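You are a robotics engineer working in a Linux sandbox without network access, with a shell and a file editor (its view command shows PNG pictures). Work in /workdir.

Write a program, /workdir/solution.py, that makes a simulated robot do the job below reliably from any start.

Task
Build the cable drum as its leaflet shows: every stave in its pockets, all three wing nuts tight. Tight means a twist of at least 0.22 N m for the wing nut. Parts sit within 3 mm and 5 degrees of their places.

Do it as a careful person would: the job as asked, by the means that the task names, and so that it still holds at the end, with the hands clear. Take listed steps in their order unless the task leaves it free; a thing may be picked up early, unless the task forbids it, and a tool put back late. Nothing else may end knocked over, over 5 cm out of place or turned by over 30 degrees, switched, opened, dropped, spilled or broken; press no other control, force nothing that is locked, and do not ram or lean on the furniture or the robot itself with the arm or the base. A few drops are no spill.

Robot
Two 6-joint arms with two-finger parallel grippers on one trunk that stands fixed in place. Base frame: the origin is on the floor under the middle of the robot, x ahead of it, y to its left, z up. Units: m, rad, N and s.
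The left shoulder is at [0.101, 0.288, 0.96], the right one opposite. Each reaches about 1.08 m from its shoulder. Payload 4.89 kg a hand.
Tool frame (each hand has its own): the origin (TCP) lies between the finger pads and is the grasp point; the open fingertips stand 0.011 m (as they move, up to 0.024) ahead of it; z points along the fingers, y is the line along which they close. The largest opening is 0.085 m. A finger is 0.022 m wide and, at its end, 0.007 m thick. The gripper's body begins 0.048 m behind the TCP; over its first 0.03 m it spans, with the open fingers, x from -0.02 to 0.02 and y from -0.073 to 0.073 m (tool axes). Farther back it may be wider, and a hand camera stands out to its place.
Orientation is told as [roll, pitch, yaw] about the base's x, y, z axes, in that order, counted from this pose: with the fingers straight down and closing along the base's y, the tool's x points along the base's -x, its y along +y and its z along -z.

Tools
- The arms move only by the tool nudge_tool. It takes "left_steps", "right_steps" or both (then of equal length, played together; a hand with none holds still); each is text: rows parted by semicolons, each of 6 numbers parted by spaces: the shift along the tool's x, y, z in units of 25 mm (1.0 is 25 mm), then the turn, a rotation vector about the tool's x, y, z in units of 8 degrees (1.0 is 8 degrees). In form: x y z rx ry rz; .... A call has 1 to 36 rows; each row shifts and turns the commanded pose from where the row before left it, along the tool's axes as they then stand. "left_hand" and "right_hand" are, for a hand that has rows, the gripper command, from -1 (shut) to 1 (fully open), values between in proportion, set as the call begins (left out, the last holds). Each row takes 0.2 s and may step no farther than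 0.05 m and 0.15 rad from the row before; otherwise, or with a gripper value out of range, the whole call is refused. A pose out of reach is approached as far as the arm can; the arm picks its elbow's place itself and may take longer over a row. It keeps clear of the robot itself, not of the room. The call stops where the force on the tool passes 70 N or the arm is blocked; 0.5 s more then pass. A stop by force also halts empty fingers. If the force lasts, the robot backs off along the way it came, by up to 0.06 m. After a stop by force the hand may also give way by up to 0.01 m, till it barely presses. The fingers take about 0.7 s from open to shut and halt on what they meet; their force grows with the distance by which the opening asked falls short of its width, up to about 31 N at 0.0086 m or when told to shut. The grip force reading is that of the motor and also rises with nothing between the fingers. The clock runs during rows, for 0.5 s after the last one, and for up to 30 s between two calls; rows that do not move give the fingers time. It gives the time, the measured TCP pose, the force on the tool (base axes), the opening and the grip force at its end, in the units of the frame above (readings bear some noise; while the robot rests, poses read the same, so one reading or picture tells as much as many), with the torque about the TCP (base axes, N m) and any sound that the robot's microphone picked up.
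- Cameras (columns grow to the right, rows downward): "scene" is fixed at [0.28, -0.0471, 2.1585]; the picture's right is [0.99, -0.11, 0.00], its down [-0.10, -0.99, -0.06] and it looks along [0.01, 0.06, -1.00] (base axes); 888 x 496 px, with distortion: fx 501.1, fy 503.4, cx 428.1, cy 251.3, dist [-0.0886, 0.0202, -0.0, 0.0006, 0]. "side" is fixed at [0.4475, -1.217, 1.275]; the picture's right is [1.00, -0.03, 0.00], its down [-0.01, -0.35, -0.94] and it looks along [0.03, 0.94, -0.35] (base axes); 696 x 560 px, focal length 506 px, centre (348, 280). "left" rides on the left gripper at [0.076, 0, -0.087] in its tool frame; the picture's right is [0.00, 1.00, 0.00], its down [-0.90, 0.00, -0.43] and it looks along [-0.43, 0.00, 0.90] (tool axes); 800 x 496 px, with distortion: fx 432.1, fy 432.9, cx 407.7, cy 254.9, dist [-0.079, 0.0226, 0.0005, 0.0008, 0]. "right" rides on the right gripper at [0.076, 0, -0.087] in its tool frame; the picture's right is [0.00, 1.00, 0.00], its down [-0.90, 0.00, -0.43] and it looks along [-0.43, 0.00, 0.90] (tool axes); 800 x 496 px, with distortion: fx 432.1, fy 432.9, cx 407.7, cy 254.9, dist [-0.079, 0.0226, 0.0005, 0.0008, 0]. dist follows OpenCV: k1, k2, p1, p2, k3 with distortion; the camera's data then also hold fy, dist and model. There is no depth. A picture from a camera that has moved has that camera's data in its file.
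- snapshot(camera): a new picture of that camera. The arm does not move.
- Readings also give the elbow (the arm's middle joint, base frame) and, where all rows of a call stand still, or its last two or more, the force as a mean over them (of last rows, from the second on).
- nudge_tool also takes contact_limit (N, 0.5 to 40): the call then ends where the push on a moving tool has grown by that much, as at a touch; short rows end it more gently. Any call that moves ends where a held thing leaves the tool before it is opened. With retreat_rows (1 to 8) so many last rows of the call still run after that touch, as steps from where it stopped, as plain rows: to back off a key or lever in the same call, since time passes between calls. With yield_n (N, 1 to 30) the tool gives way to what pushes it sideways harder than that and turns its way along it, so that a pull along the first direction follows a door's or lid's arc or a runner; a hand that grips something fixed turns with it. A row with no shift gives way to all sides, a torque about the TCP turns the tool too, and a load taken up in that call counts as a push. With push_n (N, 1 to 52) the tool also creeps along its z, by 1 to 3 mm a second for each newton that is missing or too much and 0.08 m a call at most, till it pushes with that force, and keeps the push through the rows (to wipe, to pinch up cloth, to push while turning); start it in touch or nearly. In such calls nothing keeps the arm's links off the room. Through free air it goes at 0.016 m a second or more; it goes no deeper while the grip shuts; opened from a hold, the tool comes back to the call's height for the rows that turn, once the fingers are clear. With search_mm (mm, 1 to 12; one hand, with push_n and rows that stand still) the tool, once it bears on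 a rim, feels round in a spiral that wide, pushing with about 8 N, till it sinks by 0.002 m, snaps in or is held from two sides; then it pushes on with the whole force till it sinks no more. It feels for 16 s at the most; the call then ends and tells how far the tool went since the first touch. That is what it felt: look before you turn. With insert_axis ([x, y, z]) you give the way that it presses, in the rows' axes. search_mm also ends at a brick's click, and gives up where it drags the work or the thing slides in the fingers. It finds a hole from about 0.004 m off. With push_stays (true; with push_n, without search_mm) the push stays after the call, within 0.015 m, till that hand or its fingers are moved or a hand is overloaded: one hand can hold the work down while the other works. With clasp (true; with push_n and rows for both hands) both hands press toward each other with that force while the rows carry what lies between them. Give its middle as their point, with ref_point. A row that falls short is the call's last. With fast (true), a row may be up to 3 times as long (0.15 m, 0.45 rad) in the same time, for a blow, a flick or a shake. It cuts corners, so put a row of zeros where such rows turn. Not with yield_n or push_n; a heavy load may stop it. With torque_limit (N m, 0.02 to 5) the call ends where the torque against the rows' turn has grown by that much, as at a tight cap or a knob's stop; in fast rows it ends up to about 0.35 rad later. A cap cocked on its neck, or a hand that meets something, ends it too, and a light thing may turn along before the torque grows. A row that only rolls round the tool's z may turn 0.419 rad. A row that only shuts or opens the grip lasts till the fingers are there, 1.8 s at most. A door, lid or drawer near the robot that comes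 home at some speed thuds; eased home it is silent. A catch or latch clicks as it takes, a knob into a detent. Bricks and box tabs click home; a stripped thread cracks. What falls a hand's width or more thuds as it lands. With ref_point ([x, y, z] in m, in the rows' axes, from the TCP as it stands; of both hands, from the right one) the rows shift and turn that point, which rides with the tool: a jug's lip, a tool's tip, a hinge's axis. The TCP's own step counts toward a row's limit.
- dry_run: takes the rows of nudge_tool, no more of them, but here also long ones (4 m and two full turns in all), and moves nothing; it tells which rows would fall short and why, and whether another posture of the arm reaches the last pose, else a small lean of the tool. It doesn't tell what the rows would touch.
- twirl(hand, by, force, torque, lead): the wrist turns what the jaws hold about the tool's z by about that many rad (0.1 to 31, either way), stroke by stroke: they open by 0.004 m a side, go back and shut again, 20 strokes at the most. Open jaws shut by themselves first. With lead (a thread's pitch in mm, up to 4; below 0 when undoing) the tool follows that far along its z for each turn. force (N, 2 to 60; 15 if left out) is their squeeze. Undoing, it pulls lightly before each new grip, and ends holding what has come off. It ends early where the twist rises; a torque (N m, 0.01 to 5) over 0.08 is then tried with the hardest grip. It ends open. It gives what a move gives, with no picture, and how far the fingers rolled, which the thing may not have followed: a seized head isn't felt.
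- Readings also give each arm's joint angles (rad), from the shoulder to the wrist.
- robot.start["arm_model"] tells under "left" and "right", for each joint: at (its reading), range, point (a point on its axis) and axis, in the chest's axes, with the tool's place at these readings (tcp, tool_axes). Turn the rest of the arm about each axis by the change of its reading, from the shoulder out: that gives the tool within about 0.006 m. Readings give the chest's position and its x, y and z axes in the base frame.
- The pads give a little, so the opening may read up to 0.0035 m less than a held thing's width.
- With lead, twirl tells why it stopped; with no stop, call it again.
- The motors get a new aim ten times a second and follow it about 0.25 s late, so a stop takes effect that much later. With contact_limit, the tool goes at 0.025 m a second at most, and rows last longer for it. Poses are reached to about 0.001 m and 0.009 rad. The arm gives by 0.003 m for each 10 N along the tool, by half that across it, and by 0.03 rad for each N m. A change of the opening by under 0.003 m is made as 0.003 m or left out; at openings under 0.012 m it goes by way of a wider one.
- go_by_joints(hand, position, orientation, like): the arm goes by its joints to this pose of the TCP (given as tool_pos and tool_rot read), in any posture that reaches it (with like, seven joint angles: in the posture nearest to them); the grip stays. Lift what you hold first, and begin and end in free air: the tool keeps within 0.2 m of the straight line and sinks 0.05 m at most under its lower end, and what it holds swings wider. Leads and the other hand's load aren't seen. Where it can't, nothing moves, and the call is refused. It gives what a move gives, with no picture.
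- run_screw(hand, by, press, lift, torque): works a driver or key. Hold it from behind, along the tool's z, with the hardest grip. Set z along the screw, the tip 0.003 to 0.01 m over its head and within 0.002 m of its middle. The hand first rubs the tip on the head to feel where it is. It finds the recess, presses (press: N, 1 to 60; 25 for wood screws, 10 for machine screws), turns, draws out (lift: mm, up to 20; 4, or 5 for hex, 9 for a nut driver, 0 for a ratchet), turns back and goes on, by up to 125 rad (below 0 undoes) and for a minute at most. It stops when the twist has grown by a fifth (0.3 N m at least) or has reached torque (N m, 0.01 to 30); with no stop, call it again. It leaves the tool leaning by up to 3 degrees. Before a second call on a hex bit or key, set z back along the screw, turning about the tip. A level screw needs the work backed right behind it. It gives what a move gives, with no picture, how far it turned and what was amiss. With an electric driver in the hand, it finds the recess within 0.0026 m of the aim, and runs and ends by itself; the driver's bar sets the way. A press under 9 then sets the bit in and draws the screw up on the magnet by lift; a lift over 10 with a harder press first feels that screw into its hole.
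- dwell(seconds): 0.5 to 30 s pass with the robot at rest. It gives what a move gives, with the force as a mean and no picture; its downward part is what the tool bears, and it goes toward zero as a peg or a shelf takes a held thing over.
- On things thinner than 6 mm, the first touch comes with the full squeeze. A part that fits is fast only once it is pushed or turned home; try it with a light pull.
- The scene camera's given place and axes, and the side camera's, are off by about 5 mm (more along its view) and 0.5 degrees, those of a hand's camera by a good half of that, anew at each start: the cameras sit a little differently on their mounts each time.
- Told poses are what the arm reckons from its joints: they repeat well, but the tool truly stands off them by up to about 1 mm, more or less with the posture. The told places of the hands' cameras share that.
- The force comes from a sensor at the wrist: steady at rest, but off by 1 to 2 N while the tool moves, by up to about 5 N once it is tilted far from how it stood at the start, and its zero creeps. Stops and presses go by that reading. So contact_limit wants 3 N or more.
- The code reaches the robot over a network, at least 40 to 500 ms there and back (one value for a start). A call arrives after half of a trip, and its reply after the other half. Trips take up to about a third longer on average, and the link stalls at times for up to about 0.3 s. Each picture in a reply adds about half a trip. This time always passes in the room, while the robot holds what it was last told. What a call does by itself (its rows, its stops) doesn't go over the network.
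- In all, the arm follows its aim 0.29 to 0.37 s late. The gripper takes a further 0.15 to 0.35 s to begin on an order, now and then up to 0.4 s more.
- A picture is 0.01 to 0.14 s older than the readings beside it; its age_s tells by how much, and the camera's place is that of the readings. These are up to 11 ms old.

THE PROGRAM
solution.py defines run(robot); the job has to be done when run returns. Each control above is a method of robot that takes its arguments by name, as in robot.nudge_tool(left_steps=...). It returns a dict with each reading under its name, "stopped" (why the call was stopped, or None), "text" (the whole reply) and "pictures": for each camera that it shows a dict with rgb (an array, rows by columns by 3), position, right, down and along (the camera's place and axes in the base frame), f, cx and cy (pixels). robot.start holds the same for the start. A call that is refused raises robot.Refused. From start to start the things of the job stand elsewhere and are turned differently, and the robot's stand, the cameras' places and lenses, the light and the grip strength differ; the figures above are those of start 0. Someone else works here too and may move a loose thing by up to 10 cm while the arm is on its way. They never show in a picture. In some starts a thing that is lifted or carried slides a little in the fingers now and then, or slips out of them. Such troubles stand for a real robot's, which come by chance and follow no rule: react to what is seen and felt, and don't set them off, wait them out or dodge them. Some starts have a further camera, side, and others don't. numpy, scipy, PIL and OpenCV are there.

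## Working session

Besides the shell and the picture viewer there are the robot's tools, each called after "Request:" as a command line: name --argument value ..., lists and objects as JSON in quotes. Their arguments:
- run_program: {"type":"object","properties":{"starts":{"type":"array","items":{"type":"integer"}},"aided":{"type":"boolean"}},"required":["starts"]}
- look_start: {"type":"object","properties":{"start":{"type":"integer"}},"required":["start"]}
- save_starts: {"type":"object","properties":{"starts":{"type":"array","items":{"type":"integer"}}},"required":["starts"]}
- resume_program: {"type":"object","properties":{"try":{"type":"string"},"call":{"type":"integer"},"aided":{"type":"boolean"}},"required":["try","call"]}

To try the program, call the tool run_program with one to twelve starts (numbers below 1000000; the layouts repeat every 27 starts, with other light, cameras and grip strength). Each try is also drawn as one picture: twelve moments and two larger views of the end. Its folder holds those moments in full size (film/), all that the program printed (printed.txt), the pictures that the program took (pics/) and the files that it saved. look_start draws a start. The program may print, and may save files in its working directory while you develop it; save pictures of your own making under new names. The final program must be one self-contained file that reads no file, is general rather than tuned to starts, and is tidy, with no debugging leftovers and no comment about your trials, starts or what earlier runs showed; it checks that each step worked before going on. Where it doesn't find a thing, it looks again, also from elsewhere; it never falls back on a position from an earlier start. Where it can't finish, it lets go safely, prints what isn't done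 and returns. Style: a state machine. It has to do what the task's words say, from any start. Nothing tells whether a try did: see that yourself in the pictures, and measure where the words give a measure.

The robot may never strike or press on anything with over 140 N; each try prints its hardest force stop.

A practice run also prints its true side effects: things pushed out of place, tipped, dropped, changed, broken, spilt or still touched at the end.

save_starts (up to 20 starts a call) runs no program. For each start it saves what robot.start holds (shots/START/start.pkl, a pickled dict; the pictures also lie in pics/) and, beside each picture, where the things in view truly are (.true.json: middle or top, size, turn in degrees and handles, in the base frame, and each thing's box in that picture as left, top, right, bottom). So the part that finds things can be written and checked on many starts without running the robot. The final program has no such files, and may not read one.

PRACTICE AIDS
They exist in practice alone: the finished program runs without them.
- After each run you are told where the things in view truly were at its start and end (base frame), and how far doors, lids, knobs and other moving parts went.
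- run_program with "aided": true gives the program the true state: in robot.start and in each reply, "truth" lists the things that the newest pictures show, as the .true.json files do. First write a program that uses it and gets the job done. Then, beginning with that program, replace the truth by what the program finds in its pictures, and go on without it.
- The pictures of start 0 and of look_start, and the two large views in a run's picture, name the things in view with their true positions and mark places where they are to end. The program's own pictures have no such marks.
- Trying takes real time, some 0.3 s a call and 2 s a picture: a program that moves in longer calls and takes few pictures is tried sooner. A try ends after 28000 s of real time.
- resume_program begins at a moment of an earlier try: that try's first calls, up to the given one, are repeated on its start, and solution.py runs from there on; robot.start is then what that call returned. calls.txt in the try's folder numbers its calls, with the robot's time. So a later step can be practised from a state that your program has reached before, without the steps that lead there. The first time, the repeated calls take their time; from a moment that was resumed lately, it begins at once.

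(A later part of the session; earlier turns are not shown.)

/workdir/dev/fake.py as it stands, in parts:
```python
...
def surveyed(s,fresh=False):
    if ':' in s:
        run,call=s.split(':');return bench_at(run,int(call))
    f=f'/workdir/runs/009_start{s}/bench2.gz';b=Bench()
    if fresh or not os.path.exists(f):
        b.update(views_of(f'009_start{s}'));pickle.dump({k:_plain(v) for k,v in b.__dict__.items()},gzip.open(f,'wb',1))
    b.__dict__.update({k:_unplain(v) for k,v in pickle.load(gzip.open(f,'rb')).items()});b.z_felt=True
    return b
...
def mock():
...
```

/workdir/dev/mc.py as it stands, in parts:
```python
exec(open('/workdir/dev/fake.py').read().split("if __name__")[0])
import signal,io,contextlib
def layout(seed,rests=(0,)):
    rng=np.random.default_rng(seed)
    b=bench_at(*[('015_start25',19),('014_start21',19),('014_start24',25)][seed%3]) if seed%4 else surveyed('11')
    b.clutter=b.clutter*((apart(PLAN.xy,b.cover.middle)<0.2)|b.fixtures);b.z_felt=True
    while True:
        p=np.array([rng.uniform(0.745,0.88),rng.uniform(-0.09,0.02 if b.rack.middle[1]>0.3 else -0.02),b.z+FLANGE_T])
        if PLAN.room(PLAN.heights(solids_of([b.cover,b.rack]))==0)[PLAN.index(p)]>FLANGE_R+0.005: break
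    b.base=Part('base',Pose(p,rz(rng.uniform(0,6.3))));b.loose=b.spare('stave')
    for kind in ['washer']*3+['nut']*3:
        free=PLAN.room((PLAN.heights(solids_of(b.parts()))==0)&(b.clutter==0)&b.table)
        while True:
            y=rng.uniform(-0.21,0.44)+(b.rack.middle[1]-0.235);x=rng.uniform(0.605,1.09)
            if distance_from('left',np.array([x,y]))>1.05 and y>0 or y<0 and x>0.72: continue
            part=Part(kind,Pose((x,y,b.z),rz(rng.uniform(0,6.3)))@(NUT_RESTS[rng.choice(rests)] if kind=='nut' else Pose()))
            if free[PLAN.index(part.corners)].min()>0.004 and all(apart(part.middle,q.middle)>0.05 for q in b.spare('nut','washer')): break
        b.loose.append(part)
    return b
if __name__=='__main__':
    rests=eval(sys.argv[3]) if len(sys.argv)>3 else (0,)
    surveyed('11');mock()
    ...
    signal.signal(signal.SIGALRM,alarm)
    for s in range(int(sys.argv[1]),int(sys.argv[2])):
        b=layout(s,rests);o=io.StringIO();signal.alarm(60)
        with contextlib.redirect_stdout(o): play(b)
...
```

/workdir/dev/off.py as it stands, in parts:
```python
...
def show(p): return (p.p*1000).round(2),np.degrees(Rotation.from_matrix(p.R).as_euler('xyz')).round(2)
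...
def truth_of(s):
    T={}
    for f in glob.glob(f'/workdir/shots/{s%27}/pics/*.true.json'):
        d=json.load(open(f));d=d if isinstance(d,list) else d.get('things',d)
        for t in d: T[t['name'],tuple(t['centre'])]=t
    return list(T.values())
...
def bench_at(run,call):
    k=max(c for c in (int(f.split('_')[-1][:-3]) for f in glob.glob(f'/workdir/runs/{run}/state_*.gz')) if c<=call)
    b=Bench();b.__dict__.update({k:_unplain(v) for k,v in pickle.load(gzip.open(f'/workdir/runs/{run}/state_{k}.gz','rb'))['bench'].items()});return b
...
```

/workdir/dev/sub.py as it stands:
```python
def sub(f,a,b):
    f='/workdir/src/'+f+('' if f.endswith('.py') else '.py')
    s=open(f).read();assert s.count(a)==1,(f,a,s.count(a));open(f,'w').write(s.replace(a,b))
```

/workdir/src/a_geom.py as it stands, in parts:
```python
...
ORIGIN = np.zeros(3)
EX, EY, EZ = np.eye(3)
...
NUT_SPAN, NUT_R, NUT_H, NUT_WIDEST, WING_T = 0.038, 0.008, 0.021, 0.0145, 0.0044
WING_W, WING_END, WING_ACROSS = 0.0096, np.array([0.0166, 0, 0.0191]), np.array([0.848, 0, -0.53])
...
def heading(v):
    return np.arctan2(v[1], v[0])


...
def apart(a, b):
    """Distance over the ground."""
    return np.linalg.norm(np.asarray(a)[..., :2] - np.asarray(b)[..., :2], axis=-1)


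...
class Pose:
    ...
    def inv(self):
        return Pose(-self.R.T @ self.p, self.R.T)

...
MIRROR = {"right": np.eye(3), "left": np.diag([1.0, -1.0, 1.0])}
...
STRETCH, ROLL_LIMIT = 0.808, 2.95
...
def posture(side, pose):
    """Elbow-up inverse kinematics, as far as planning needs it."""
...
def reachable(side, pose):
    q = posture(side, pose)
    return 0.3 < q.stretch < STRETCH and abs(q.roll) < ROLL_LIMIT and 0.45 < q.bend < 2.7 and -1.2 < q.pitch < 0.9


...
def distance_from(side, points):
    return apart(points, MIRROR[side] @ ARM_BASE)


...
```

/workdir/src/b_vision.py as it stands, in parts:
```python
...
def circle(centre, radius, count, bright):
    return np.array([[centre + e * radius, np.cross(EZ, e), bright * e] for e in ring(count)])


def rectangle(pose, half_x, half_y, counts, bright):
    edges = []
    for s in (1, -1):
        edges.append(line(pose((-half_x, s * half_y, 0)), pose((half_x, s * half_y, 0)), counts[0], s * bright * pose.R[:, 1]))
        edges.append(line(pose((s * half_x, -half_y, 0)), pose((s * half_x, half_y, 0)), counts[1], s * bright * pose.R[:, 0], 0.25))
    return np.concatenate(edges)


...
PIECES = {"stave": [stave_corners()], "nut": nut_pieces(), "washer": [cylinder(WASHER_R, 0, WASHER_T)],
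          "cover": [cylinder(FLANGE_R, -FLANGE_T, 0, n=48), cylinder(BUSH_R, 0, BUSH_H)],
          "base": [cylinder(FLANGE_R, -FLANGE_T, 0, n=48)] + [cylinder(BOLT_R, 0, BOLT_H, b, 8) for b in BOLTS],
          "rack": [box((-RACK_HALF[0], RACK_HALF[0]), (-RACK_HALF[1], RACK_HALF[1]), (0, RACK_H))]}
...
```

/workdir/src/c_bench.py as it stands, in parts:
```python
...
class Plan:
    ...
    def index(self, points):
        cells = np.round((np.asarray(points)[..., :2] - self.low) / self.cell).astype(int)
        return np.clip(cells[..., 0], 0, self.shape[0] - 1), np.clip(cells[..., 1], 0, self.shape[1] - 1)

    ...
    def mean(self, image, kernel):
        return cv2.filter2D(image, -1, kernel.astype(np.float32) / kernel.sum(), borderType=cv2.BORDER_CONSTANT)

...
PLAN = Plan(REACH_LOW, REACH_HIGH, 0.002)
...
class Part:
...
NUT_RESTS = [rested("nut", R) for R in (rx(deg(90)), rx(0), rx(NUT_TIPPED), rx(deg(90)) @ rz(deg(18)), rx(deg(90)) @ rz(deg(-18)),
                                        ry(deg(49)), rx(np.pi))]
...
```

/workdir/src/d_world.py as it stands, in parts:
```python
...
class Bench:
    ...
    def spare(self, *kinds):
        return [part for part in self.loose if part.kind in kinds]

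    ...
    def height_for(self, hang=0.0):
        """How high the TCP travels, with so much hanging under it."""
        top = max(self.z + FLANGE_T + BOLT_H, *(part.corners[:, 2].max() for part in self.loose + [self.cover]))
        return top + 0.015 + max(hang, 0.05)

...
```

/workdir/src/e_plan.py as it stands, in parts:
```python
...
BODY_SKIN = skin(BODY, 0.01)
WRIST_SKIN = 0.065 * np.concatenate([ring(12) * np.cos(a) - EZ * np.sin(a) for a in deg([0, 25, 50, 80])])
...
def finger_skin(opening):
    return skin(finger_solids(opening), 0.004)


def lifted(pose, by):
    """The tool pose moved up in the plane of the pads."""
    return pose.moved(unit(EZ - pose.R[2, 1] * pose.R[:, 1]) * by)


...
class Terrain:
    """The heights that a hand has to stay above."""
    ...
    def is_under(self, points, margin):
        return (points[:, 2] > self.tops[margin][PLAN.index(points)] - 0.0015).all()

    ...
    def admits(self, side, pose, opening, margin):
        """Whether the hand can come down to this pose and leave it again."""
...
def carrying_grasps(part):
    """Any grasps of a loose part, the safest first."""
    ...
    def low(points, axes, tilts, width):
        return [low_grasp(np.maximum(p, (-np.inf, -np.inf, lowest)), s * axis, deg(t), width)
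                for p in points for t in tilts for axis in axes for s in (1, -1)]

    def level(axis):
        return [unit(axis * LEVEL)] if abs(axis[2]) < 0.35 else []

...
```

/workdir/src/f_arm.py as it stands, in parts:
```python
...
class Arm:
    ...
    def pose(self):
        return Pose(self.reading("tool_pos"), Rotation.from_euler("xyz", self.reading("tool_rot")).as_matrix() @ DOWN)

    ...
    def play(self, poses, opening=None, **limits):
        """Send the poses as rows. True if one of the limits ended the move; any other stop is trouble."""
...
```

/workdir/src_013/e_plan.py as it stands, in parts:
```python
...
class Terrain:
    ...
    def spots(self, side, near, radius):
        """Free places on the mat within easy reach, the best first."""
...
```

```bash
cd /workdir && sed -i 's/def layout(seed,rests=(0,))/def layout(seed,RS=(0,))/; s/rng.choice(rests)/rng.choice(RS)/; s/    rests=eval/    RS=eval/; s/layout(s,rests)/layout(s,RS)/' dev/mc.py && python3 - <<'EOF'
import sys;sys.path.insert(0,'/workdir/dev')
from sub import sub
sub('g_job','''        parts = sorted(bench.spare(kind), key=lambda p: min(distance_from(side, p.middle) for side in MIRROR))
''','''        parts = sorted(bench.spare(kind), key=lambda p: apart(p.middle, bench.base.middle))
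''')
EOF
export OMP_NUM_THREADS=1; (timeout 200 python3 dev/fake.py 014_start21:25 > /tmp/f1.txt 2>&1 ; timeout 480 python3 dev/mc.py 100 150 > /tmp/f3.txt 2>&1 ) & timeout 540 python3 dev/mc.py 0 50 > /tmp/f2.txt 2>&1; wait; cat /tmp/f1.txt | cut -c1-700; grep -c " ok " /tmp/f[23].txt; cat /tmp/f[23].txt | grep -v " ok "  | sed 's/ BAD.*FAIL/ FAIL/' | cut -c1-300
```

```text
== start 014_start21:25 z 0.7394 rack [874.91 234.03 739.43] [ 0.    0.   89.93] [9, 3, 3]
r:nut(639,-38)t-0w38>(695,-206)t-60U l:nut(684,113)t-0w38>(691,204)t-60U BASE>[748.  -2.] l:nut(836,106)t-12w10>(694,336)t-12L r:C l:W l:W l:washer(985,116)t-15w28>(750,262)t-15U l:W r:N l:N l:nut(698,346)t-0w38>(693,344)t-60U l:N t 849 real 6 
/tmp/f2.txt:30
/tmp/f3.txt:46
9 FAIL CHOOSE no washer is in sight and in reach t 360 real 4 [('washer', [840.0, 73.0], [0.0, 0.0, 24.0]), ('nut', [750.0, 247.0], [90.0, 0.0, -93.0]), ('nut', [1083.0, 431.0], [90.0, 0.0, -41.0]), ('nut', [948.0, 382.0], [90.0, 0.0, -160.0])] rack 0.234
20 FAIL CHOOSE no nut is in sight and in reach t 698 real 3 [('nut', [999.0, 33.0], [90.0, 0.0, 39.0])] rack 0.334
26 FAIL CHOOSE no nut is in sight and in reach t 691 real 3 [('nut', [1016.0, 147.0], [90.0, 0.0, 122.0])] rack 0.234
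27 FAIL CHOOSE no nut is in sight and in reach t 649 real 2 [('nut', [1075.0, 367.0], [90.0, 0.0, 5.0])] rack 0.234
110 FAIL CHOOSE no nut is in sight and in reach t 748 real 3 [('nut', [1067.0, 256.0], [90.0, 0.0, 117.0])] rack 0.234
112 FAIL CHOOSE no nut is in sight and in reach t 634 real 4 [('nut', [835.0, 210.0], [90.0, 0.0, -160.0])] rack 0.334
115 FAIL CHOOSE no washer is in sight and in reach t 370 real 2 [('washer', [1040.0, 53.0], [0.0, 0.0, 98.0]), ('nut', [618.0, 172.0], [90.0, 0.0, -36.0]), ('nut', [1004.0, 204.0], [90.0, 0.0, -87.0]), ('nut', [700.0, 238.0], [0.0, 0.0, -22.0])] rack 0.234
135 FAIL CHOOSE no nut is in sight and in reach t 628 real 2 [('nut', [1077.0, 216.0], [90.0, 0.0, -98.0])] rack 0.234bash:  7335 Killed                     timeout 540 python3 dev/mc.py 0 50 > /tmp/f2.txt 2>&1
```

```bash
cd /workdir && cat > /tmp/d1.py <<'EOF'
exec(open('/workdir/dev/off.py').read())
im=np.full((800,1000,3),255,np.uint8)
def px(x,y): return int(500-y*800),int(800-(x-0.5)*1000)
far=[]
for s in range(27):
    T=truth_of(s)
    rack=np.mean([t['centre'] for t in T if 'stave' in t['name']],0)
    for t in T:
        c=t['centre']
        if 'washer' in t['name'] or 'nut' in t['name']:
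            cv2.circle(im,px(*c[:2]),6 if rack[1]<0.3 else 3,(0,0,255) if 'nut' in t['name'] else (255,0,0),-1)
            far.append((round(min(apart(c,(0.101,0.288)),apart(c,(0.101,-0.288))),3),s,t['name'][-3:],c[:2]))
        if 'bolted' in t['name']: cv2.circle(im,px(*c[:2]),4,(0,160,0),1)
for a,b in [((0.59,-0.646),(1.29,0.548)),((0.804,0.13),(0.946,0.34))]: cv2.rectangle(im,px(*a),px(*b),0)
cv2.imwrite('/workdir/v/a.png',im);print(sorted(far)[-14:])
b=bench_at('015_start25',19);print('fixtures',PLAN.xy[b.fixtures].min(0),PLAN.xy[b.fixtures].max(0))
b=bench_at('014_start24',25);print('fixtures',PLAN.xy[b.fixtures].min(0),PLAN.xy[b.fixtures].max(0))
EOF
OMP_NUM_THREADS=1 python3 /tmp/d1.py
```

```text
[(np.float64(0.901), 10, 'her', [0.968, 0.041]), (np.float64(0.902), 9, 'her', [0.998, 0.198]), (np.float64(0.908), 0, 'her', [1.008, 0.323]), (np.float64(0.912), 19, 'her', [1.013, 0.287]), (np.float64(0.924), 13, 'her', [1.009, 0.118]), (np.float64(0.943), 20, 'her', [1.036, 0.167]), (np.float64(0.945), 20, 'her', [1.045, 0.328]), (np.float64(0.949), 22, 'her', [1.049, 0.244]), (np.float64(0.952), 8, 'her', [1.053, 0.295]), (np.float64(0.958), 5, 'her', [1.049, 0.148]), (np.float64(0.963), 23, 'her', [1.021, 0.003]), (np.float64(0.965), 2, 'her', [1.066, 0.317]), (np.float64(0.967), 26, 'her', [1.068, 0.294]), (np.float64(0.988), 7, 'her', [1.089, 0.265])]
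fixtures [ 1.038 -0.34 ] [1.288 0.14 ]
fixtures [ 1.034 -0.276] [1.288 0.186]
```

View /workdir/v/a.png

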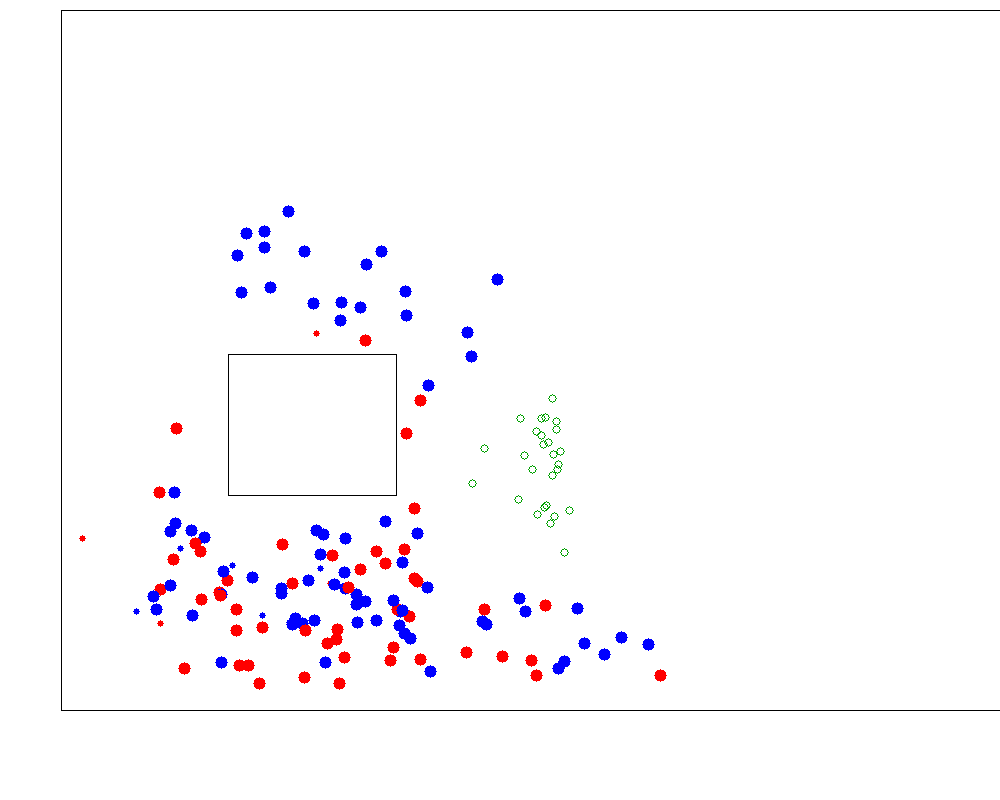

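```bash
cd /workdir && cat > /tmp/e3.py <<'EOF'
import sys;sys.path.insert(0,'/workdir/dev')
from sub import sub
sub('e_plan','''        self.bench, self.height = bench, bench.height_for()
        self.spots = functools.lru_cache(maxsize=None)(self.find_spots)
''','''        self.bench, self.height, self.known_spots = bench, bench.height_for(), {}
''')
sub('e_plan','''    def find_spots(self, side, near, radius):
        """Free places on the mat within easy reach, the best first."""
''','''    def spots(self, side, near, radius):
        key = side, tuple(near), round(radius, 3)
        if key not in self.known_spots:
            self.known_spots[key] = self.find_spots(*key)
        return self.known_spots[key]

    def find_spots(self, side, near, radius):
        """Free places on the mat within easy reach, the best first."""
''')
sub('e_plan','terrain.spots(side, tuple(part.middle), round(apart(Part(part.kind, rest).corners, ORIGIN).max(), 3))','terrain.spots(side, part.middle, apart(Part(part.kind, rest).corners, ORIGIN).max())')
sub('g_job','terrain.find_spots(side','terrain.spots(side')
sub('e_plan','''        by_wing = [g._replace(opening=0.017) for s in sorted((1, -1), key=lambda s: -s * part.roll) if abs(pose.R[2, 2]) < 0.1
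                   for g in low([pose(WING_END * (s, 1, 1))], level(pose.R @ (WING_ACROSS * (s, 1, 1))), (0, -12, 12, -25, 25), WING_W)]
        by_ends = low([part.middle], level(pose.R[:, 2]), (0, -20, 20, -40), NUT_H)
        return by_tips + by_hub + by_wing + [g._replace(slack=0.012) for g in by_ends]
''','''        tilts = (0, -12, 12, -25, 25, -40, 40, -55)
        by_wing = [g._replace(opening=0.017) for s in sorted((1, -1), key=lambda s: -s * part.roll)
                   for g in low([pose(WING_END * (s, 1, 1))], level(pose.R @ (WING_ACROSS * (s, 1, 1))), tilts, WING_W)]
        by_ends = [g._replace(slack=0.012) for g in low([part.middle], level(pose.R[:, 2]), tilts, NUT_H)]
        return by_tips + by_hub + [g for g in by_wing + by_ends if comes_round(g, part)]
''')
sub('e_plan','''def fitting_grasps(part):''','''def comes_round(grasp, part):
    """Whether the open fingers get down to this grasp without touching the part itself."""
    fingers = finger_skin(grasp.opening)
    points = part.pose.inv()(np.concatenate([lifted(grasp.tool, by)(fingers[fingers[:, 2] > -0.02]) for by in (0, 0.005, 0.01, 0.015)]))
    return all((np.c_[points, np.ones(len(points))] @ ConvexHull(piece).equations.T).max(1).min() > 0.0008 for piece in PIECES[part.kind])


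def fitting_grasps(part):''')
EOF
python3 /tmp/e3.py; cat > /tmp/p2.py <<'EOF'
exec(open('/workdir/dev/off.py').read())
for rest in NUT_RESTS:
    p=Part('nut',Pose((0.7,0.3,0.74))@rest);t=time.time();G=carrying_grasps(p)
    print(show(rest)[1],'%.2fs'%(time.time()-t),{w:' '.join('%.0f@%.0f'%(np.degrees(np.arcsin(-g.tool.R[2,0])),np.degrees(heading(-g.tool.R[:,0]))) for g in G if round(g.width*1000)==w) for w in(10,21)})
EOF
OMP_NUM_THREADS=1 python3 /tmp/p2.py; sed -i 's/    for s in range(int(sys.argv\[1\]),int(sys.argv\[2\])):/    for s in (eval(sys.argv[1]) if sys.argv[2]=="-" else range(int(sys.argv[1]),int(sys.argv[2]))):/' dev/mc.py; export OMP_NUM_THREADS=1; (timeout 300 python3 dev/mc.py 9,20,26,27,35 - & timeout 300 python3 dev/mc.py 110,112,115,135 - ; wait) | cut -c1-500
```

```text
[90.  0.  0.] 0.14s {10: '-0@-58 -0@122 -12@-58 -12@122 12@-58 12@122 -25@-58 -25@122 25@-58 25@122 -40@122 40@-58 -55@-58 -0@58 -0@-122 -12@58 -12@-122 12@58 12@-122 -25@58 -25@-122 25@58 25@-122 -40@58 40@-122 -55@-122', 21: '-0@-180 -0@-0 -12@-180 -12@-0 12@-180 12@-0 -25@-180 -25@-0 25@-180 25@-0 -40@-180 -40@-0 40@-180 40@-0 -55@-180 -55@-0'}
[0. 0. 0.] 0.00s {10: '', 21: ''}
[119.   0.   0.] 0.03s {10: '', 21: ''}
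[ 90. -18.   0.] 0.07s {10: '-0@-57 -0@123 -12@-57 -12@123 12@-57 12@123 -25@-57 -25@123 25@-57 25@123 -40@-57 -40@123 40@-57 40@123 -55@-57 -55@123 -0@57 -0@-123 -12@57 -12@-123 12@57 12@-123 -25@57 -25@-123 25@57 25@-123 -40@57 -40@-123 40@57 40@-123 -55@-123', 21: '-0@-180 -0@-0 -12@-180 -12@-0 12@-180 12@-0 -25@-180 -25@-0 25@-180 25@-0 -40@-180 -40@-0 40@-180 40@-0 -55@-180 -55@-0'}
[90. 18. -0.] 0.07s {10: '-0@57 -0@-123 -12@57 -12@-123 12@57 12@-123 -25@57 -25@-123 25@57 25@-123 -40@57 -40@-123 40@57 40@-123 -55@57 -55@-123 -0@-57 -0@123 -12@-57 -12@123 12@-57 12@123 -25@-57 -25@123 25@-57 25@123 -40@-57 -40@123 40@-57 40@123 -55@-57', 21: '-0@-180 -0@-0 -12@-180 -12@-0 12@-180 12@-0 -25@-180 -25@-0 25@-180 25@-0 -40@-180 -40@-0 40@-180 40@-0 -55@-180 -55@-0'}
[ 0. 49.  0.] 0.03s {10: '-0@90 -0@-90 -12@90 -12@-90 12@90 12@-90 -25@90 -25@-90 25@90 25@-90 -40@90 -40@-90 40@90 40@-90 -55@90 -55@-90', 21: ''}
[180.   0.   0.] 0.00s {10: '', 21: ''}
9 BAD BASE>[746.  -6.] r:C l:washer(1050,348)t-25w28>(876,394)t-25U l:W l:washer(986,428)t-15w28>(878,428)t-15U l:W FAIL CHOOSE no washer is in sight and in reach t 360 real 5 [('washer', [840.0, 73.0], [0.0, 0.0, 24.0]), ('nut', [750.0, 247.0], [90.0, 0.0, -93.0]), ('nut', [1083.0, 431.0], [90.0, 0.0, -41.0]), ('nut', [948.0, 382.0], [90.0, 0.0, -160.0])] rack 0.234
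110 BAD r:nut(630,-68)t-0w38>(693,-206)t-60U l:washer(721,116)t-0w28>(698,232)t-0U BASE>[748.  -2.] r:C l:W l:washer(951,74)t-15w28>(748,264)t-15U l:W l:washer(1009,39)t-35w28>(748,264)t-35U l:W r:N l:nut(1003,94)t-25w21>(738,252)t-25L l:nut(742,262)t-0w38>(737,260)t-60U l:N FAIL CHOOSE no nut is in sight and in reach t 748 real 5 [('nut', [1067.0, 256.0], [90.0, 0.0, 117.0])] rack 0.234
112 BAD r:washer(642,-99)t-0w28>(700,-396)t-0U r:C l:W r:W l:W l:nut(696,220)t-0w38>(700,263)t-60U l:N l:nut(990,518)t12w10>(871,502)t-38U l:N FAIL CHOOSE no nut is in sight and in reach t 634 real 4 [('nut', [835.0, 210.0], [90.0, 0.0, -160.0])] rack 0.334
20 BAD l:washer(904,58)t-15w28>(698,238)t-15U BASE>[746.   6.] r:C l:W l:W l:washer(999,414)t-15w28>(876,494)t-15U l:W l:nut(724,374)t-0w38>(719,372)t-60U l:N l:nut(980,347)t15w38>(866,500)t15L l:nut(876,500)t-0w38>(871,502)t-60U l:N FAIL CHOOSE no nut is in sight and in reach t 698 real 5 [('nut', [999.0, 33.0], [90.0, 0.0, 39.0])] rack 0.334
115 BAD l:nut(627,14)t-0w38>(700,237)t-60U l:washer(678,70)t-0w28>(698,300)t-0U BASE>[748.  -2.] r:C l:W l:W FAIL CHOOSE no washer is in sight and in reach t 370 real 3 [('washer', [1040.0, 53.0], [0.0, 0.0, 98.0]), ('nut', [618.0, 172.0], [90.0, 0.0, -36.0]), ('nut', [1004.0, 204.0], [90.0, 0.0, -87.0]), ('nut', [700.0, 238.0], [0.0, 0.0, -22.0])] rack 0.234
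26 BAD l:washer(703,127)t-0w28>(698,268)t-0U BASE>[748.  -2.] r:C l:W l:W l:washer(999,253)t-15w28>(878,394)t-15U l:W l:nut(722,377)t-0w38>(717,380)t-60U l:N l:nut(1057,263)t-25w21>(882,410)t-25L l:nut(878,400)t-0w38>(873,402)t-60U l:N FAIL CHOOSE no nut is in sight and in reach t 691 real 5 [('nut', [1016.0, 147.0], [90.0, 0.0, 122.0])] rack 0.234
135 ok l:nut(609,69)t-0w38>(693,262)t-60U BASE>[746.  -6.] r:C l:W l:W l:W l:N l:nut(756,205)t12w10>(737,256)t-38U l:N l:nut(1077,216)t-55w10>(876,396)t15U l:N t 788 real 4 [] rack 0.234
27 BAD l:nut(919,82)t-15w38>(729,200)t45U l:washer(693,51)t-0w28>(678,242)t-0U BASE>[746.  -6.] r:C l:W l:W l:W l:N l:nut(735,279)t-0w38>(734,283)t-60U l:N FAIL CHOOSE no nut is in sight and in reach t 649 real 3 [('nut', [1075.0, 367.0], [90.0, 0.0, 5.0])] rack 0.234
35 BAD l:nut(654,163)t-0w38>(693,230)t-60U BASE>[748.  -2.] r:C l:W l:W l:washer(999,377)t-15w28>(878,394)t-15U l:W l:N r:nut(619,-182)t-0w38>(693,-262)t-60U r:N FAIL CHOOSE no nut is in sight and in reach t 657 real 3 [('nut', [1019.0, 6.0], [90.0, 0.0, 94.0])] rack 0.234
```

```bash
cd /workdir && python3 - <<'EOF'
import sys;sys.path.insert(0,'/workdir/dev')
from sub import sub
sub('e_plan','''        return tool.R[2, 2] < -0.45 and tool(finger_skin(grasp.width))[:, 2].min() > -0.0005 and tool(BODY_SKIN)[:, 2].min() > 0.01
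''','''        return (tool.R[2, 2] < -0.45 and abs(tool.R[2, 1]) < 0.3
                and tool(finger_skin(grasp.width))[:, 2].min() > -0.0005 and tool(BODY_SKIN)[:, 2].min() > 0.01)
''')
EOF
cat > /tmp/p3.py <<'EOF'
exec(open('/workdir/dev/mc.py').read().split("if __name__")[0])
surveyed('11');mock()
def why(T,side,g,m=0.0015):
    q=posture(side,g.tool)
    if not reachable(side,g.tool): return 'S%.0f'%(q.stretch*1000) if q.stretch>STRETCH else 'pitch%.2f bend%.2f roll%.2f'%(q.pitch,q.bend,q.roll)
    wr=(q.wrists[:,None]+WRIST_SKIN).reshape(-1,3)
    for n,p in(('fing',g.tool(finger_skin(round(g.opening,3)))),('body',g.tool(BODY_SKIN)-EZ*0.01),('wrist',wr)):
        if not T.is_under(p,m):
            d=T.tops[m][PLAN.index(p)]-p[:,2];return n+'%.0f@%s'%(d.max()*1000,(p[d.argmax(),:2]*1000).round().astype(int).tolist())
    return 'OK' if T.admits(side,g.tool,g.opening,m) else 'way'
for s in eval(sys.argv[1]):
    b=layout(s)
    with contextlib.redirect_stdout(io.StringIO()): play(b)
    for p in b.loose[:1]:
        print(s,p.kind,(p.middle*1000).round(),show(p.pose)[1],'base',(b.base.middle*1000).round());T=Terrain(b,p)
        R=[('w%.0f t%.0f@%.0f'%(g.width*1000,np.degrees(np.arcsin(-g.tool.R[2,0])),np.degrees(heading(-g.tool.R[:,0]))),side[0],why(T,side,g)) for g in carrying_grasps(p) for side in MIRROR]
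        near=[r for r in R if r[2][0]!='S' or int(r[2][1:])<822]
        print('   ','; '.join(' '.join(r) for r in near[:22]),len(near))
EOF
export OMP_NUM_THREADS=1; (python3 /tmp/p3.py 110,26,27,112 > /tmp/o1.txt & python3 /tmp/p3.py 20,35,115 >/tmp/o2.txt; wait); cat /tmp/o1.txt /tmp/o2.txt
```

```text
Traceback (most recent call last):
Traceback (most recent call last):
  File "/tmp/p3.py", line 1, in <module>
    exec(open('/workdir/dev/mc.py').read().split("if __name__")[0])
    ~~~~^^^^^^^^^^^^^^^^^^^^^^^^^^^^^^^^^^^^^^^^^^^^^^^^^^^^^^^^^^^
  File "<string>", line 1
    exec(open('/workdir/dev/fake.py').read().split("
                                                   ^
SyntaxError: unterminated string literal (detected at line 1)
  File "/tmp/p3.py", line 1, in <module>
    exec(open('/workdir/dev/mc.py').read().split("if __name__")[0])
    ~~~~^^^^^^^^^^^^^^^^^^^^^^^^^^^^^^^^^^^^^^^^^^^^^^^^^^^^^^^^^^^
  File "<string>", line 1
    exec(open('/workdir/dev/fake.py').read().split("
                                                   ^
SyntaxError: unterminated string literal (detected at line 1)
```

```bash
cd /workdir && sed -i '1s/.split("if __name__")/.split("\\nif __name__")/' /tmp/p3.py && export OMP_NUM_THREADS=1; (python3 /tmp/p3.py 110,26,27,112 > /tmp/o1.txt & python3 /tmp/p3.py 20,35,115 >/tmp/o2.txt; wait); cat /tmp/o1.txt /tmp/o2.txt
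```

```text
110 nut [1067.  256.  748.] [ 90.     0.   117.46] base [748.  -2. 754.]
    w38 t-40@-153 l S808; w38 t-50@-153 l body2@[1055, 167]; w38 t40@27 l S808; w38 t-60@-153 l body8@[1049, 164]; w10 t-40@175 l pitch-0.70 bend1.54 roll-3.11; w10 t40@-5 l body4@[942, 248]; w21 t-55@117 l S815 7
26 nut [1016.  147.  748.] [ 90.    0.  121.7] base [748.  -2. 754.]
    w38 t30@32 l S814; w38 t-30@-148 l S814; w38 t-40@-148 l fing10@[1048, 130]; w38 t-50@-148 l fing8@[1048, 130]; w38 t40@32 l fing10@[1048, 129]; w38 t-60@-148 l fing7@[1045, 128]; w10 t-25@180 l S809; w10 t25@-0 l S809; w10 t-40@180 l pitch-0.69 bend1.68 roll3.01; w10 t40@-0 l fing12@[1047, 122]; w21 t-25@122 l S811; w21 t25@-58 l S811; w21 t-40@122 l fing3@[1044, 147]; w21 t40@-58 l fing4@[1043, 148]; w21 t-55@122 l body7@[939, 226] 15
27 nut [1075.  367.  748.] [90.    0.    4.99] base [746.  -6. 755.]
    w21 t-25@-175 l S810; w21 t25@5 l S810; w21 t-40@-175 l pitch-0.70 bend1.58 roll3.14; w21 t40@5 l body6@[942, 332]; w21 t-55@-175 l pitch-0.96 bend1.58 roll3.14 5
112 nut [835. 210. 749.] [  90.      0.   -159.88] base [761.   3. 755.]
    w38 t-0@110 l fing18@[860, 235]; w38 t-0@-70 l fing18@[862, 229]; w38 t15@110 l fing14@[862, 230]; w38 t15@-70 l fing18@[855, 229]; w38 t30@110 l fing12@[862, 229]; w38 t30@-70 l fing15@[858, 230]; w38 t-30@110 l fing15@[861, 231]; w38 t-30@-70 l fing11@[861, 231]; w38 t-40@110 l fing15@[861, 229]; w38 t-40@-70 l fing9@[855, 229]; w38 t-50@110 l fing13@[861, 230]; w38 t40@110 l fing10@[862, 230]; w38 t40@-70 l fing15@[861, 229]; w38 t-15@110 l fing18@[861, 232]; w38 t-15@-70 l fing14@[862, 230]; w38 t-60@110 l fing13@[861, 231]; w38 t-0@110 l fing18@[858, 234]; w38 t-0@-70 l fing18@[852, 230]; w38 t-8@110 l fing18@[858, 232]; w38 t-8@-70 l fing16@[859, 230]; w38 t8@110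 l fing16@[859, 230]; w38 t8@-70 l fing18@[852, 230] 90
20 nut [999.  33. 749.] [90.    0.   38.95] base [746.   6. 755.]
    w38 t30@-51 l S808; w38 t-30@129 l S808; w38 t-40@129 l fing8@[1031, 44]; w38 t-50@129 l fing6@[1031, 44]; w38 t40@-51 l fing8@[1034, 40]; w38 t-60@129 l fing8@[1030, 46]; w10 t-40@161 l pitch-0.70 bend1.51 roll-3.07; w10 t40@-19 l fing12@[1035, 43]; w21 t-40@-141 r body38@[870, -14]; w21 t40@39 r body88@[859, -49]; w21 t-55@-141 r body81@[867, -16] 11
35 nut [1019.    6.  748.] [90.   0.  93.9] base [748.  -2. 754.]
    w38 t-40@-176 r S817; w38 t-40@-176 l S819; w38 t-50@-176 r pitch-0.85 bend1.78 roll-2.96; w38 t-50@-176 l S809; w38 t40@4 r S817; w38 t40@4 l S819; w38 t-60@-176 r pitch-1.03 bend1.81 roll-3.00; w38 t-60@-176 l S810; w10 t-40@-144 r S817; w10 t40@36 r S817; w10 t-40@152 l S811; w10 t40@-28 l S811 12
115 washer [1040.   53.  743.] [ 0.    0.   98.33] base [748.  -2. 754.]
    w28 t-35@150 l S810; w28 t-35@170 l S812; w28 t-45@130 l fing5@[1068, 62]; w28 t-45@150 l wrist13@[782, 105]; w28 t-45@170 l pitch-0.78 bend1.62 roll3.09; w28 t-45@-170 l S815; w28 t-55@130 l fing5@[1067, 63]; w28 t-55@150 l wrist59@[770, 117]; w28 t-55@170 l pitch-0.96 bend1.63 roll3.10; w28 t-55@-170 l S811 10
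```

```bash
cd /workdir; ls; wc -l src/*.py dev/*.py; cat dev/build.py; cat dev/cfg.py; cat dev/harness.py
```

```text
dev
pics
runs
shots
solution.py
src
src_012
src_013
src_014
start0
v
   223 src/a_geom.py
   346 src/b_vision.py
   310 src/c_bench.py
   223 src/d_world.py
   293 src/e_plan.py
   170 src/f_arm.py
   454 src/g_job.py
     8 dev/around.py
    73 dev/base.py
     7 dev/build.py
    18 dev/calls.py
     2 dev/cfg.py
    29 dev/e7.py
    35 dev/e8.py
    10 dev/e9.py
    73 dev/fake.py
    88 dev/harness.py
    43 dev/holds.py
   158 dev/lib.py
    29 dev/mc.py
    14 dev/mont.py
    70 dev/off.py
     3 dev/sub.py
    28 dev/vis0.py
    43 dev/vis1.py
    45 dev/x_drops.py
    26 dev/x_nuts.py
  2821 total
import sys,glob
s=''.join(open(f).read() for f in sorted(glob.glob('/workdir/src/*.py')))
if len(sys.argv)>1:
    s+=open('/workdir/dev/harness.py').read()
    for f in sys.argv[1:]: s+='\n'+open(f).read()
open('/workdir/solution.py','w').write(s)
compile(s,'solution.py','exec');print(len(s.splitlines()),'lines')
RESUME={}
def STOP(job,state): return False


# ======== development harness
import pickle as _pk, os as _os, time as _time, json as _json, sys as _sys, traceback as _tb
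np.set_printoptions(precision=4, suppress=True, linewidth=200)
def show(p): return (p.p*1000).round(1),np.degrees(Rotation.from_matrix(p.R).as_euler('xyz')).round(1)
class Logged:
    def __init__(s, robot):
        s._r=robot; s.start=robot.start; s.n=0; s.last=robot.start; s.Refused=robot.Refused; s.pics=0
        s.f=open('log.pkl','wb'); _pk.dump(('start',{},{k:v for k,v in robot.start.items() if k!='pictures'}),s.f); s.f.flush()
    def __getattr__(s, name):
        def f(**k):
            r=getattr(s._r,name)(**k); s.n+=1
            q=dict(r); q['pictures']={c:{a:b for a,b in p.items() if a!='rgb'} for c,p in (r.get('pictures') or {}).items()}
            _pk.dump((name,k,q),s.f); s.f.flush(); s.last=r
            return r
        return f
def tell(a,tag=''):
    r=a.readings;h=a.side
    print(tag,(a.pose.p*1000).round(1),r[h+'_tool_rot'],'F',r[h+'_contact_force'],'T',r[h+'_wrist_torque'],'w',r[h+'_width'],r[h+'_finger_force'],'t',r['clock'],str(r['stopped'])[:60])
_DBG=None
def dbg(*a): print(*a,file=_DBG or _sys.stdout,flush=True)
def _plain(x):
    if isinstance(x,Pose): return ('#pose',x.p,x.R)
    if isinstance(x,Part): return ('#part',x.kind,_plain(x.pose))
    if isinstance(x,list): return [_plain(v) for v in x]
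    return x
def _unplain(x):
    if isinstance(x,tuple) and x[0]=='#pose': return Pose(x[1],x[2])
    if isinstance(x,tuple) and x[0]=='#part': return Part(x[1],_unplain(x[2]))
    if isinstance(x,list): return [_unplain(v) for v in x]
    return x
def save_job(job,state,name):
    import gzip
    d=dict(state=state.name,bench={k:_plain(v) for k,v in job.bench.__dict__.items()},arms={h:(_plain(a.mount),a.balance) for h,a in job.arms.items()},
           readings={k:v for k,v in job.arms['left'].readings.items() if k!='pictures'},job={k:v for k,v in job.__dict__.items() if isinstance(v,(int,bool))})
    _pk.dump(d,gzip.open(name,'wb',1))
def load_job(job,name):
    import gzip
    d=_pk.load(gzip.open(name,'rb'))
    job.bench.__dict__.update({k:_unplain(v) for k,v in d['bench'].items()});job.__dict__.update(d['job'])
    job.bench.cover_home=job.bench.cover_home or Pose((0.81,-0.355,0.782))
    for h,(m,b) in d['arms'].items(): job.arms[h].mount,job.arms[h].balance=_unplain(m),b
    job.arms['left'].readings.update(d['readings'])
    return State[d['state']]
def _wrap(owner,name,after):
    f=getattr(owner,name) if owner else globals()[name]
    def g(*a,**k):
        r=f(*a,**k);after(r,*a,**k);return r
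    if owner: setattr(owner,name,g)
    else: globals()[name]=g
def instrument(robot):
    n=lambda:f'[{robot.n}]'
    _wrap(None,'track',lambda r,views,shape,pose,*a,**k:_sys._getframe(2).f_code.co_name!='<genexpr>' and dbg('    ',n(),'track',_sys._getframe(2).f_code.co_name,'d',((r.pose.p-pose.p)*1000).round(1),'ang %.1f'%np.degrees(r.pose.angle_to(pose)),'sup %.2f'%r.support,r.count))
    _wrap(Arm,'check_load',lambda r,a,v:dbg('    ',n(),'held',*show(a.load.held)))
    _wrap(Arm,'feel',lambda r,a,g,*x:dbg('    ',n(),'feel',r,'off',((a.pose.p-g.p)*1000).round(1),'F',a.reading('contact_force'),'w',a.reading('width'),'load',(a.carried.p*1000).round(1) if a.load else ''))
    _wrap(Arm,'turn',lambda r,a,ang,*x,**k:dbg('    ',n(),'turn %.2f'%ang,r,'roll %.2f twist %.2f'%(a.roll,a.twist),'F',a.reading('contact_force'),'w',a.reading('width'),(a.pose.p*1000).round(1)) if ang>0 else None)
    _wrap(Bench,'move_drum',lambda r,b,p:dbg('    ',n(),'drum',*show(b.base.pose)))
    _wrap(Bench,'refit',lambda r,b,p,v:dbg('    ',n(),'refit',p.kind,'moved',((r.p-p.pose.p)*1000).round(1),'to',*show(r)))
    _wrap(Bench,'find_nut',lambda r,b,i,v:dbg('    ',n(),'nut on bolt',((r.p-b.on_bolt(i,WASHER_T).p)*1000).round(1),show(r)[1]))
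    _wrap(Bench,'find_bolt',lambda r,b,i,v:dbg('    ',n(),'tip',((r.p-b.on_bolt(i).p)*1000).round(1)))
    _wrap(Bench,'update',lambda r,b,v:dbg('    ',n(),'UPDATE',len(v),'z %.1f'%(b.z*1000),*[f"\n        {p.kind} {show(Pose(p.middle,p.pose.R))[0]} {show(p.pose)[1]}" for p in [b.base,b.cover,b.rack]+b.loose if not b.racked(p)],'\n        staves',len(b.spare('stave')),b.filled,b.covered,b.washered,b.nutted,b.snug,b.tight))
def run(robot):
    global _DBG
    import io,contextlib
    _DBG=open('debug.txt','w')
    robot=Logged(robot);instrument(robot)
    job,state=Job(robot),State.SURVEY;job.robot=robot;job.troubles=0
    if robot.start.get('clock',1)>0.5: state=load_job(job,'/workdir/runs/'+RESUME[min(RESUME,key=lambda t:abs(t-robot.start['clock']))]);job.troubles=0;RESUMED(job)
    for st in State:
        if st is not State.END:
            def guard(f):
                def g():
                    try: return f()
                    except Trouble: job.troubles+=1;raise
                    except Exception: job.troubles+=1;dbg(_tb.format_exc());print(_tb.format_exc()[-600:]);raise
                return g
            setattr(job,st.name.lower(),guard(getattr(job,st.name.lower())))
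    t0=_time.time()
    while state is not State.END and not STOP(job,state):
        t=job.transfer
        if state in(State.CHOOSE,State.SURVEY): save_job(job,state,f'state_{robot.n}.gz')
        if state is not State.CHOOSE: dbg(f'[{robot.n}]',state.name,'t',job.arms['left'].readings['clock'],'real %d'%(_time.time()-t0),*((t.side,t.part.kind,*show(t.part.pose),'grasp',*show(t.grasp.tool),t.grasp.width,*(('goal',*show(t.goal)) if t.goal else ())) if state is State.PICK else ()))
        o=io.StringIO()
        with contextlib.redirect_stdout(o): state=job.step(state)
        if o.getvalue(): dbg('!!',f'[{robot.n}]',o.getvalue().strip());print(f'[{robot.n}]',o.getvalue().strip()[:700])
    print('t',job.arms['left'].readings['clock'],'real %d'%(_time.time()-t0))
def RESUMED(job): pass
```

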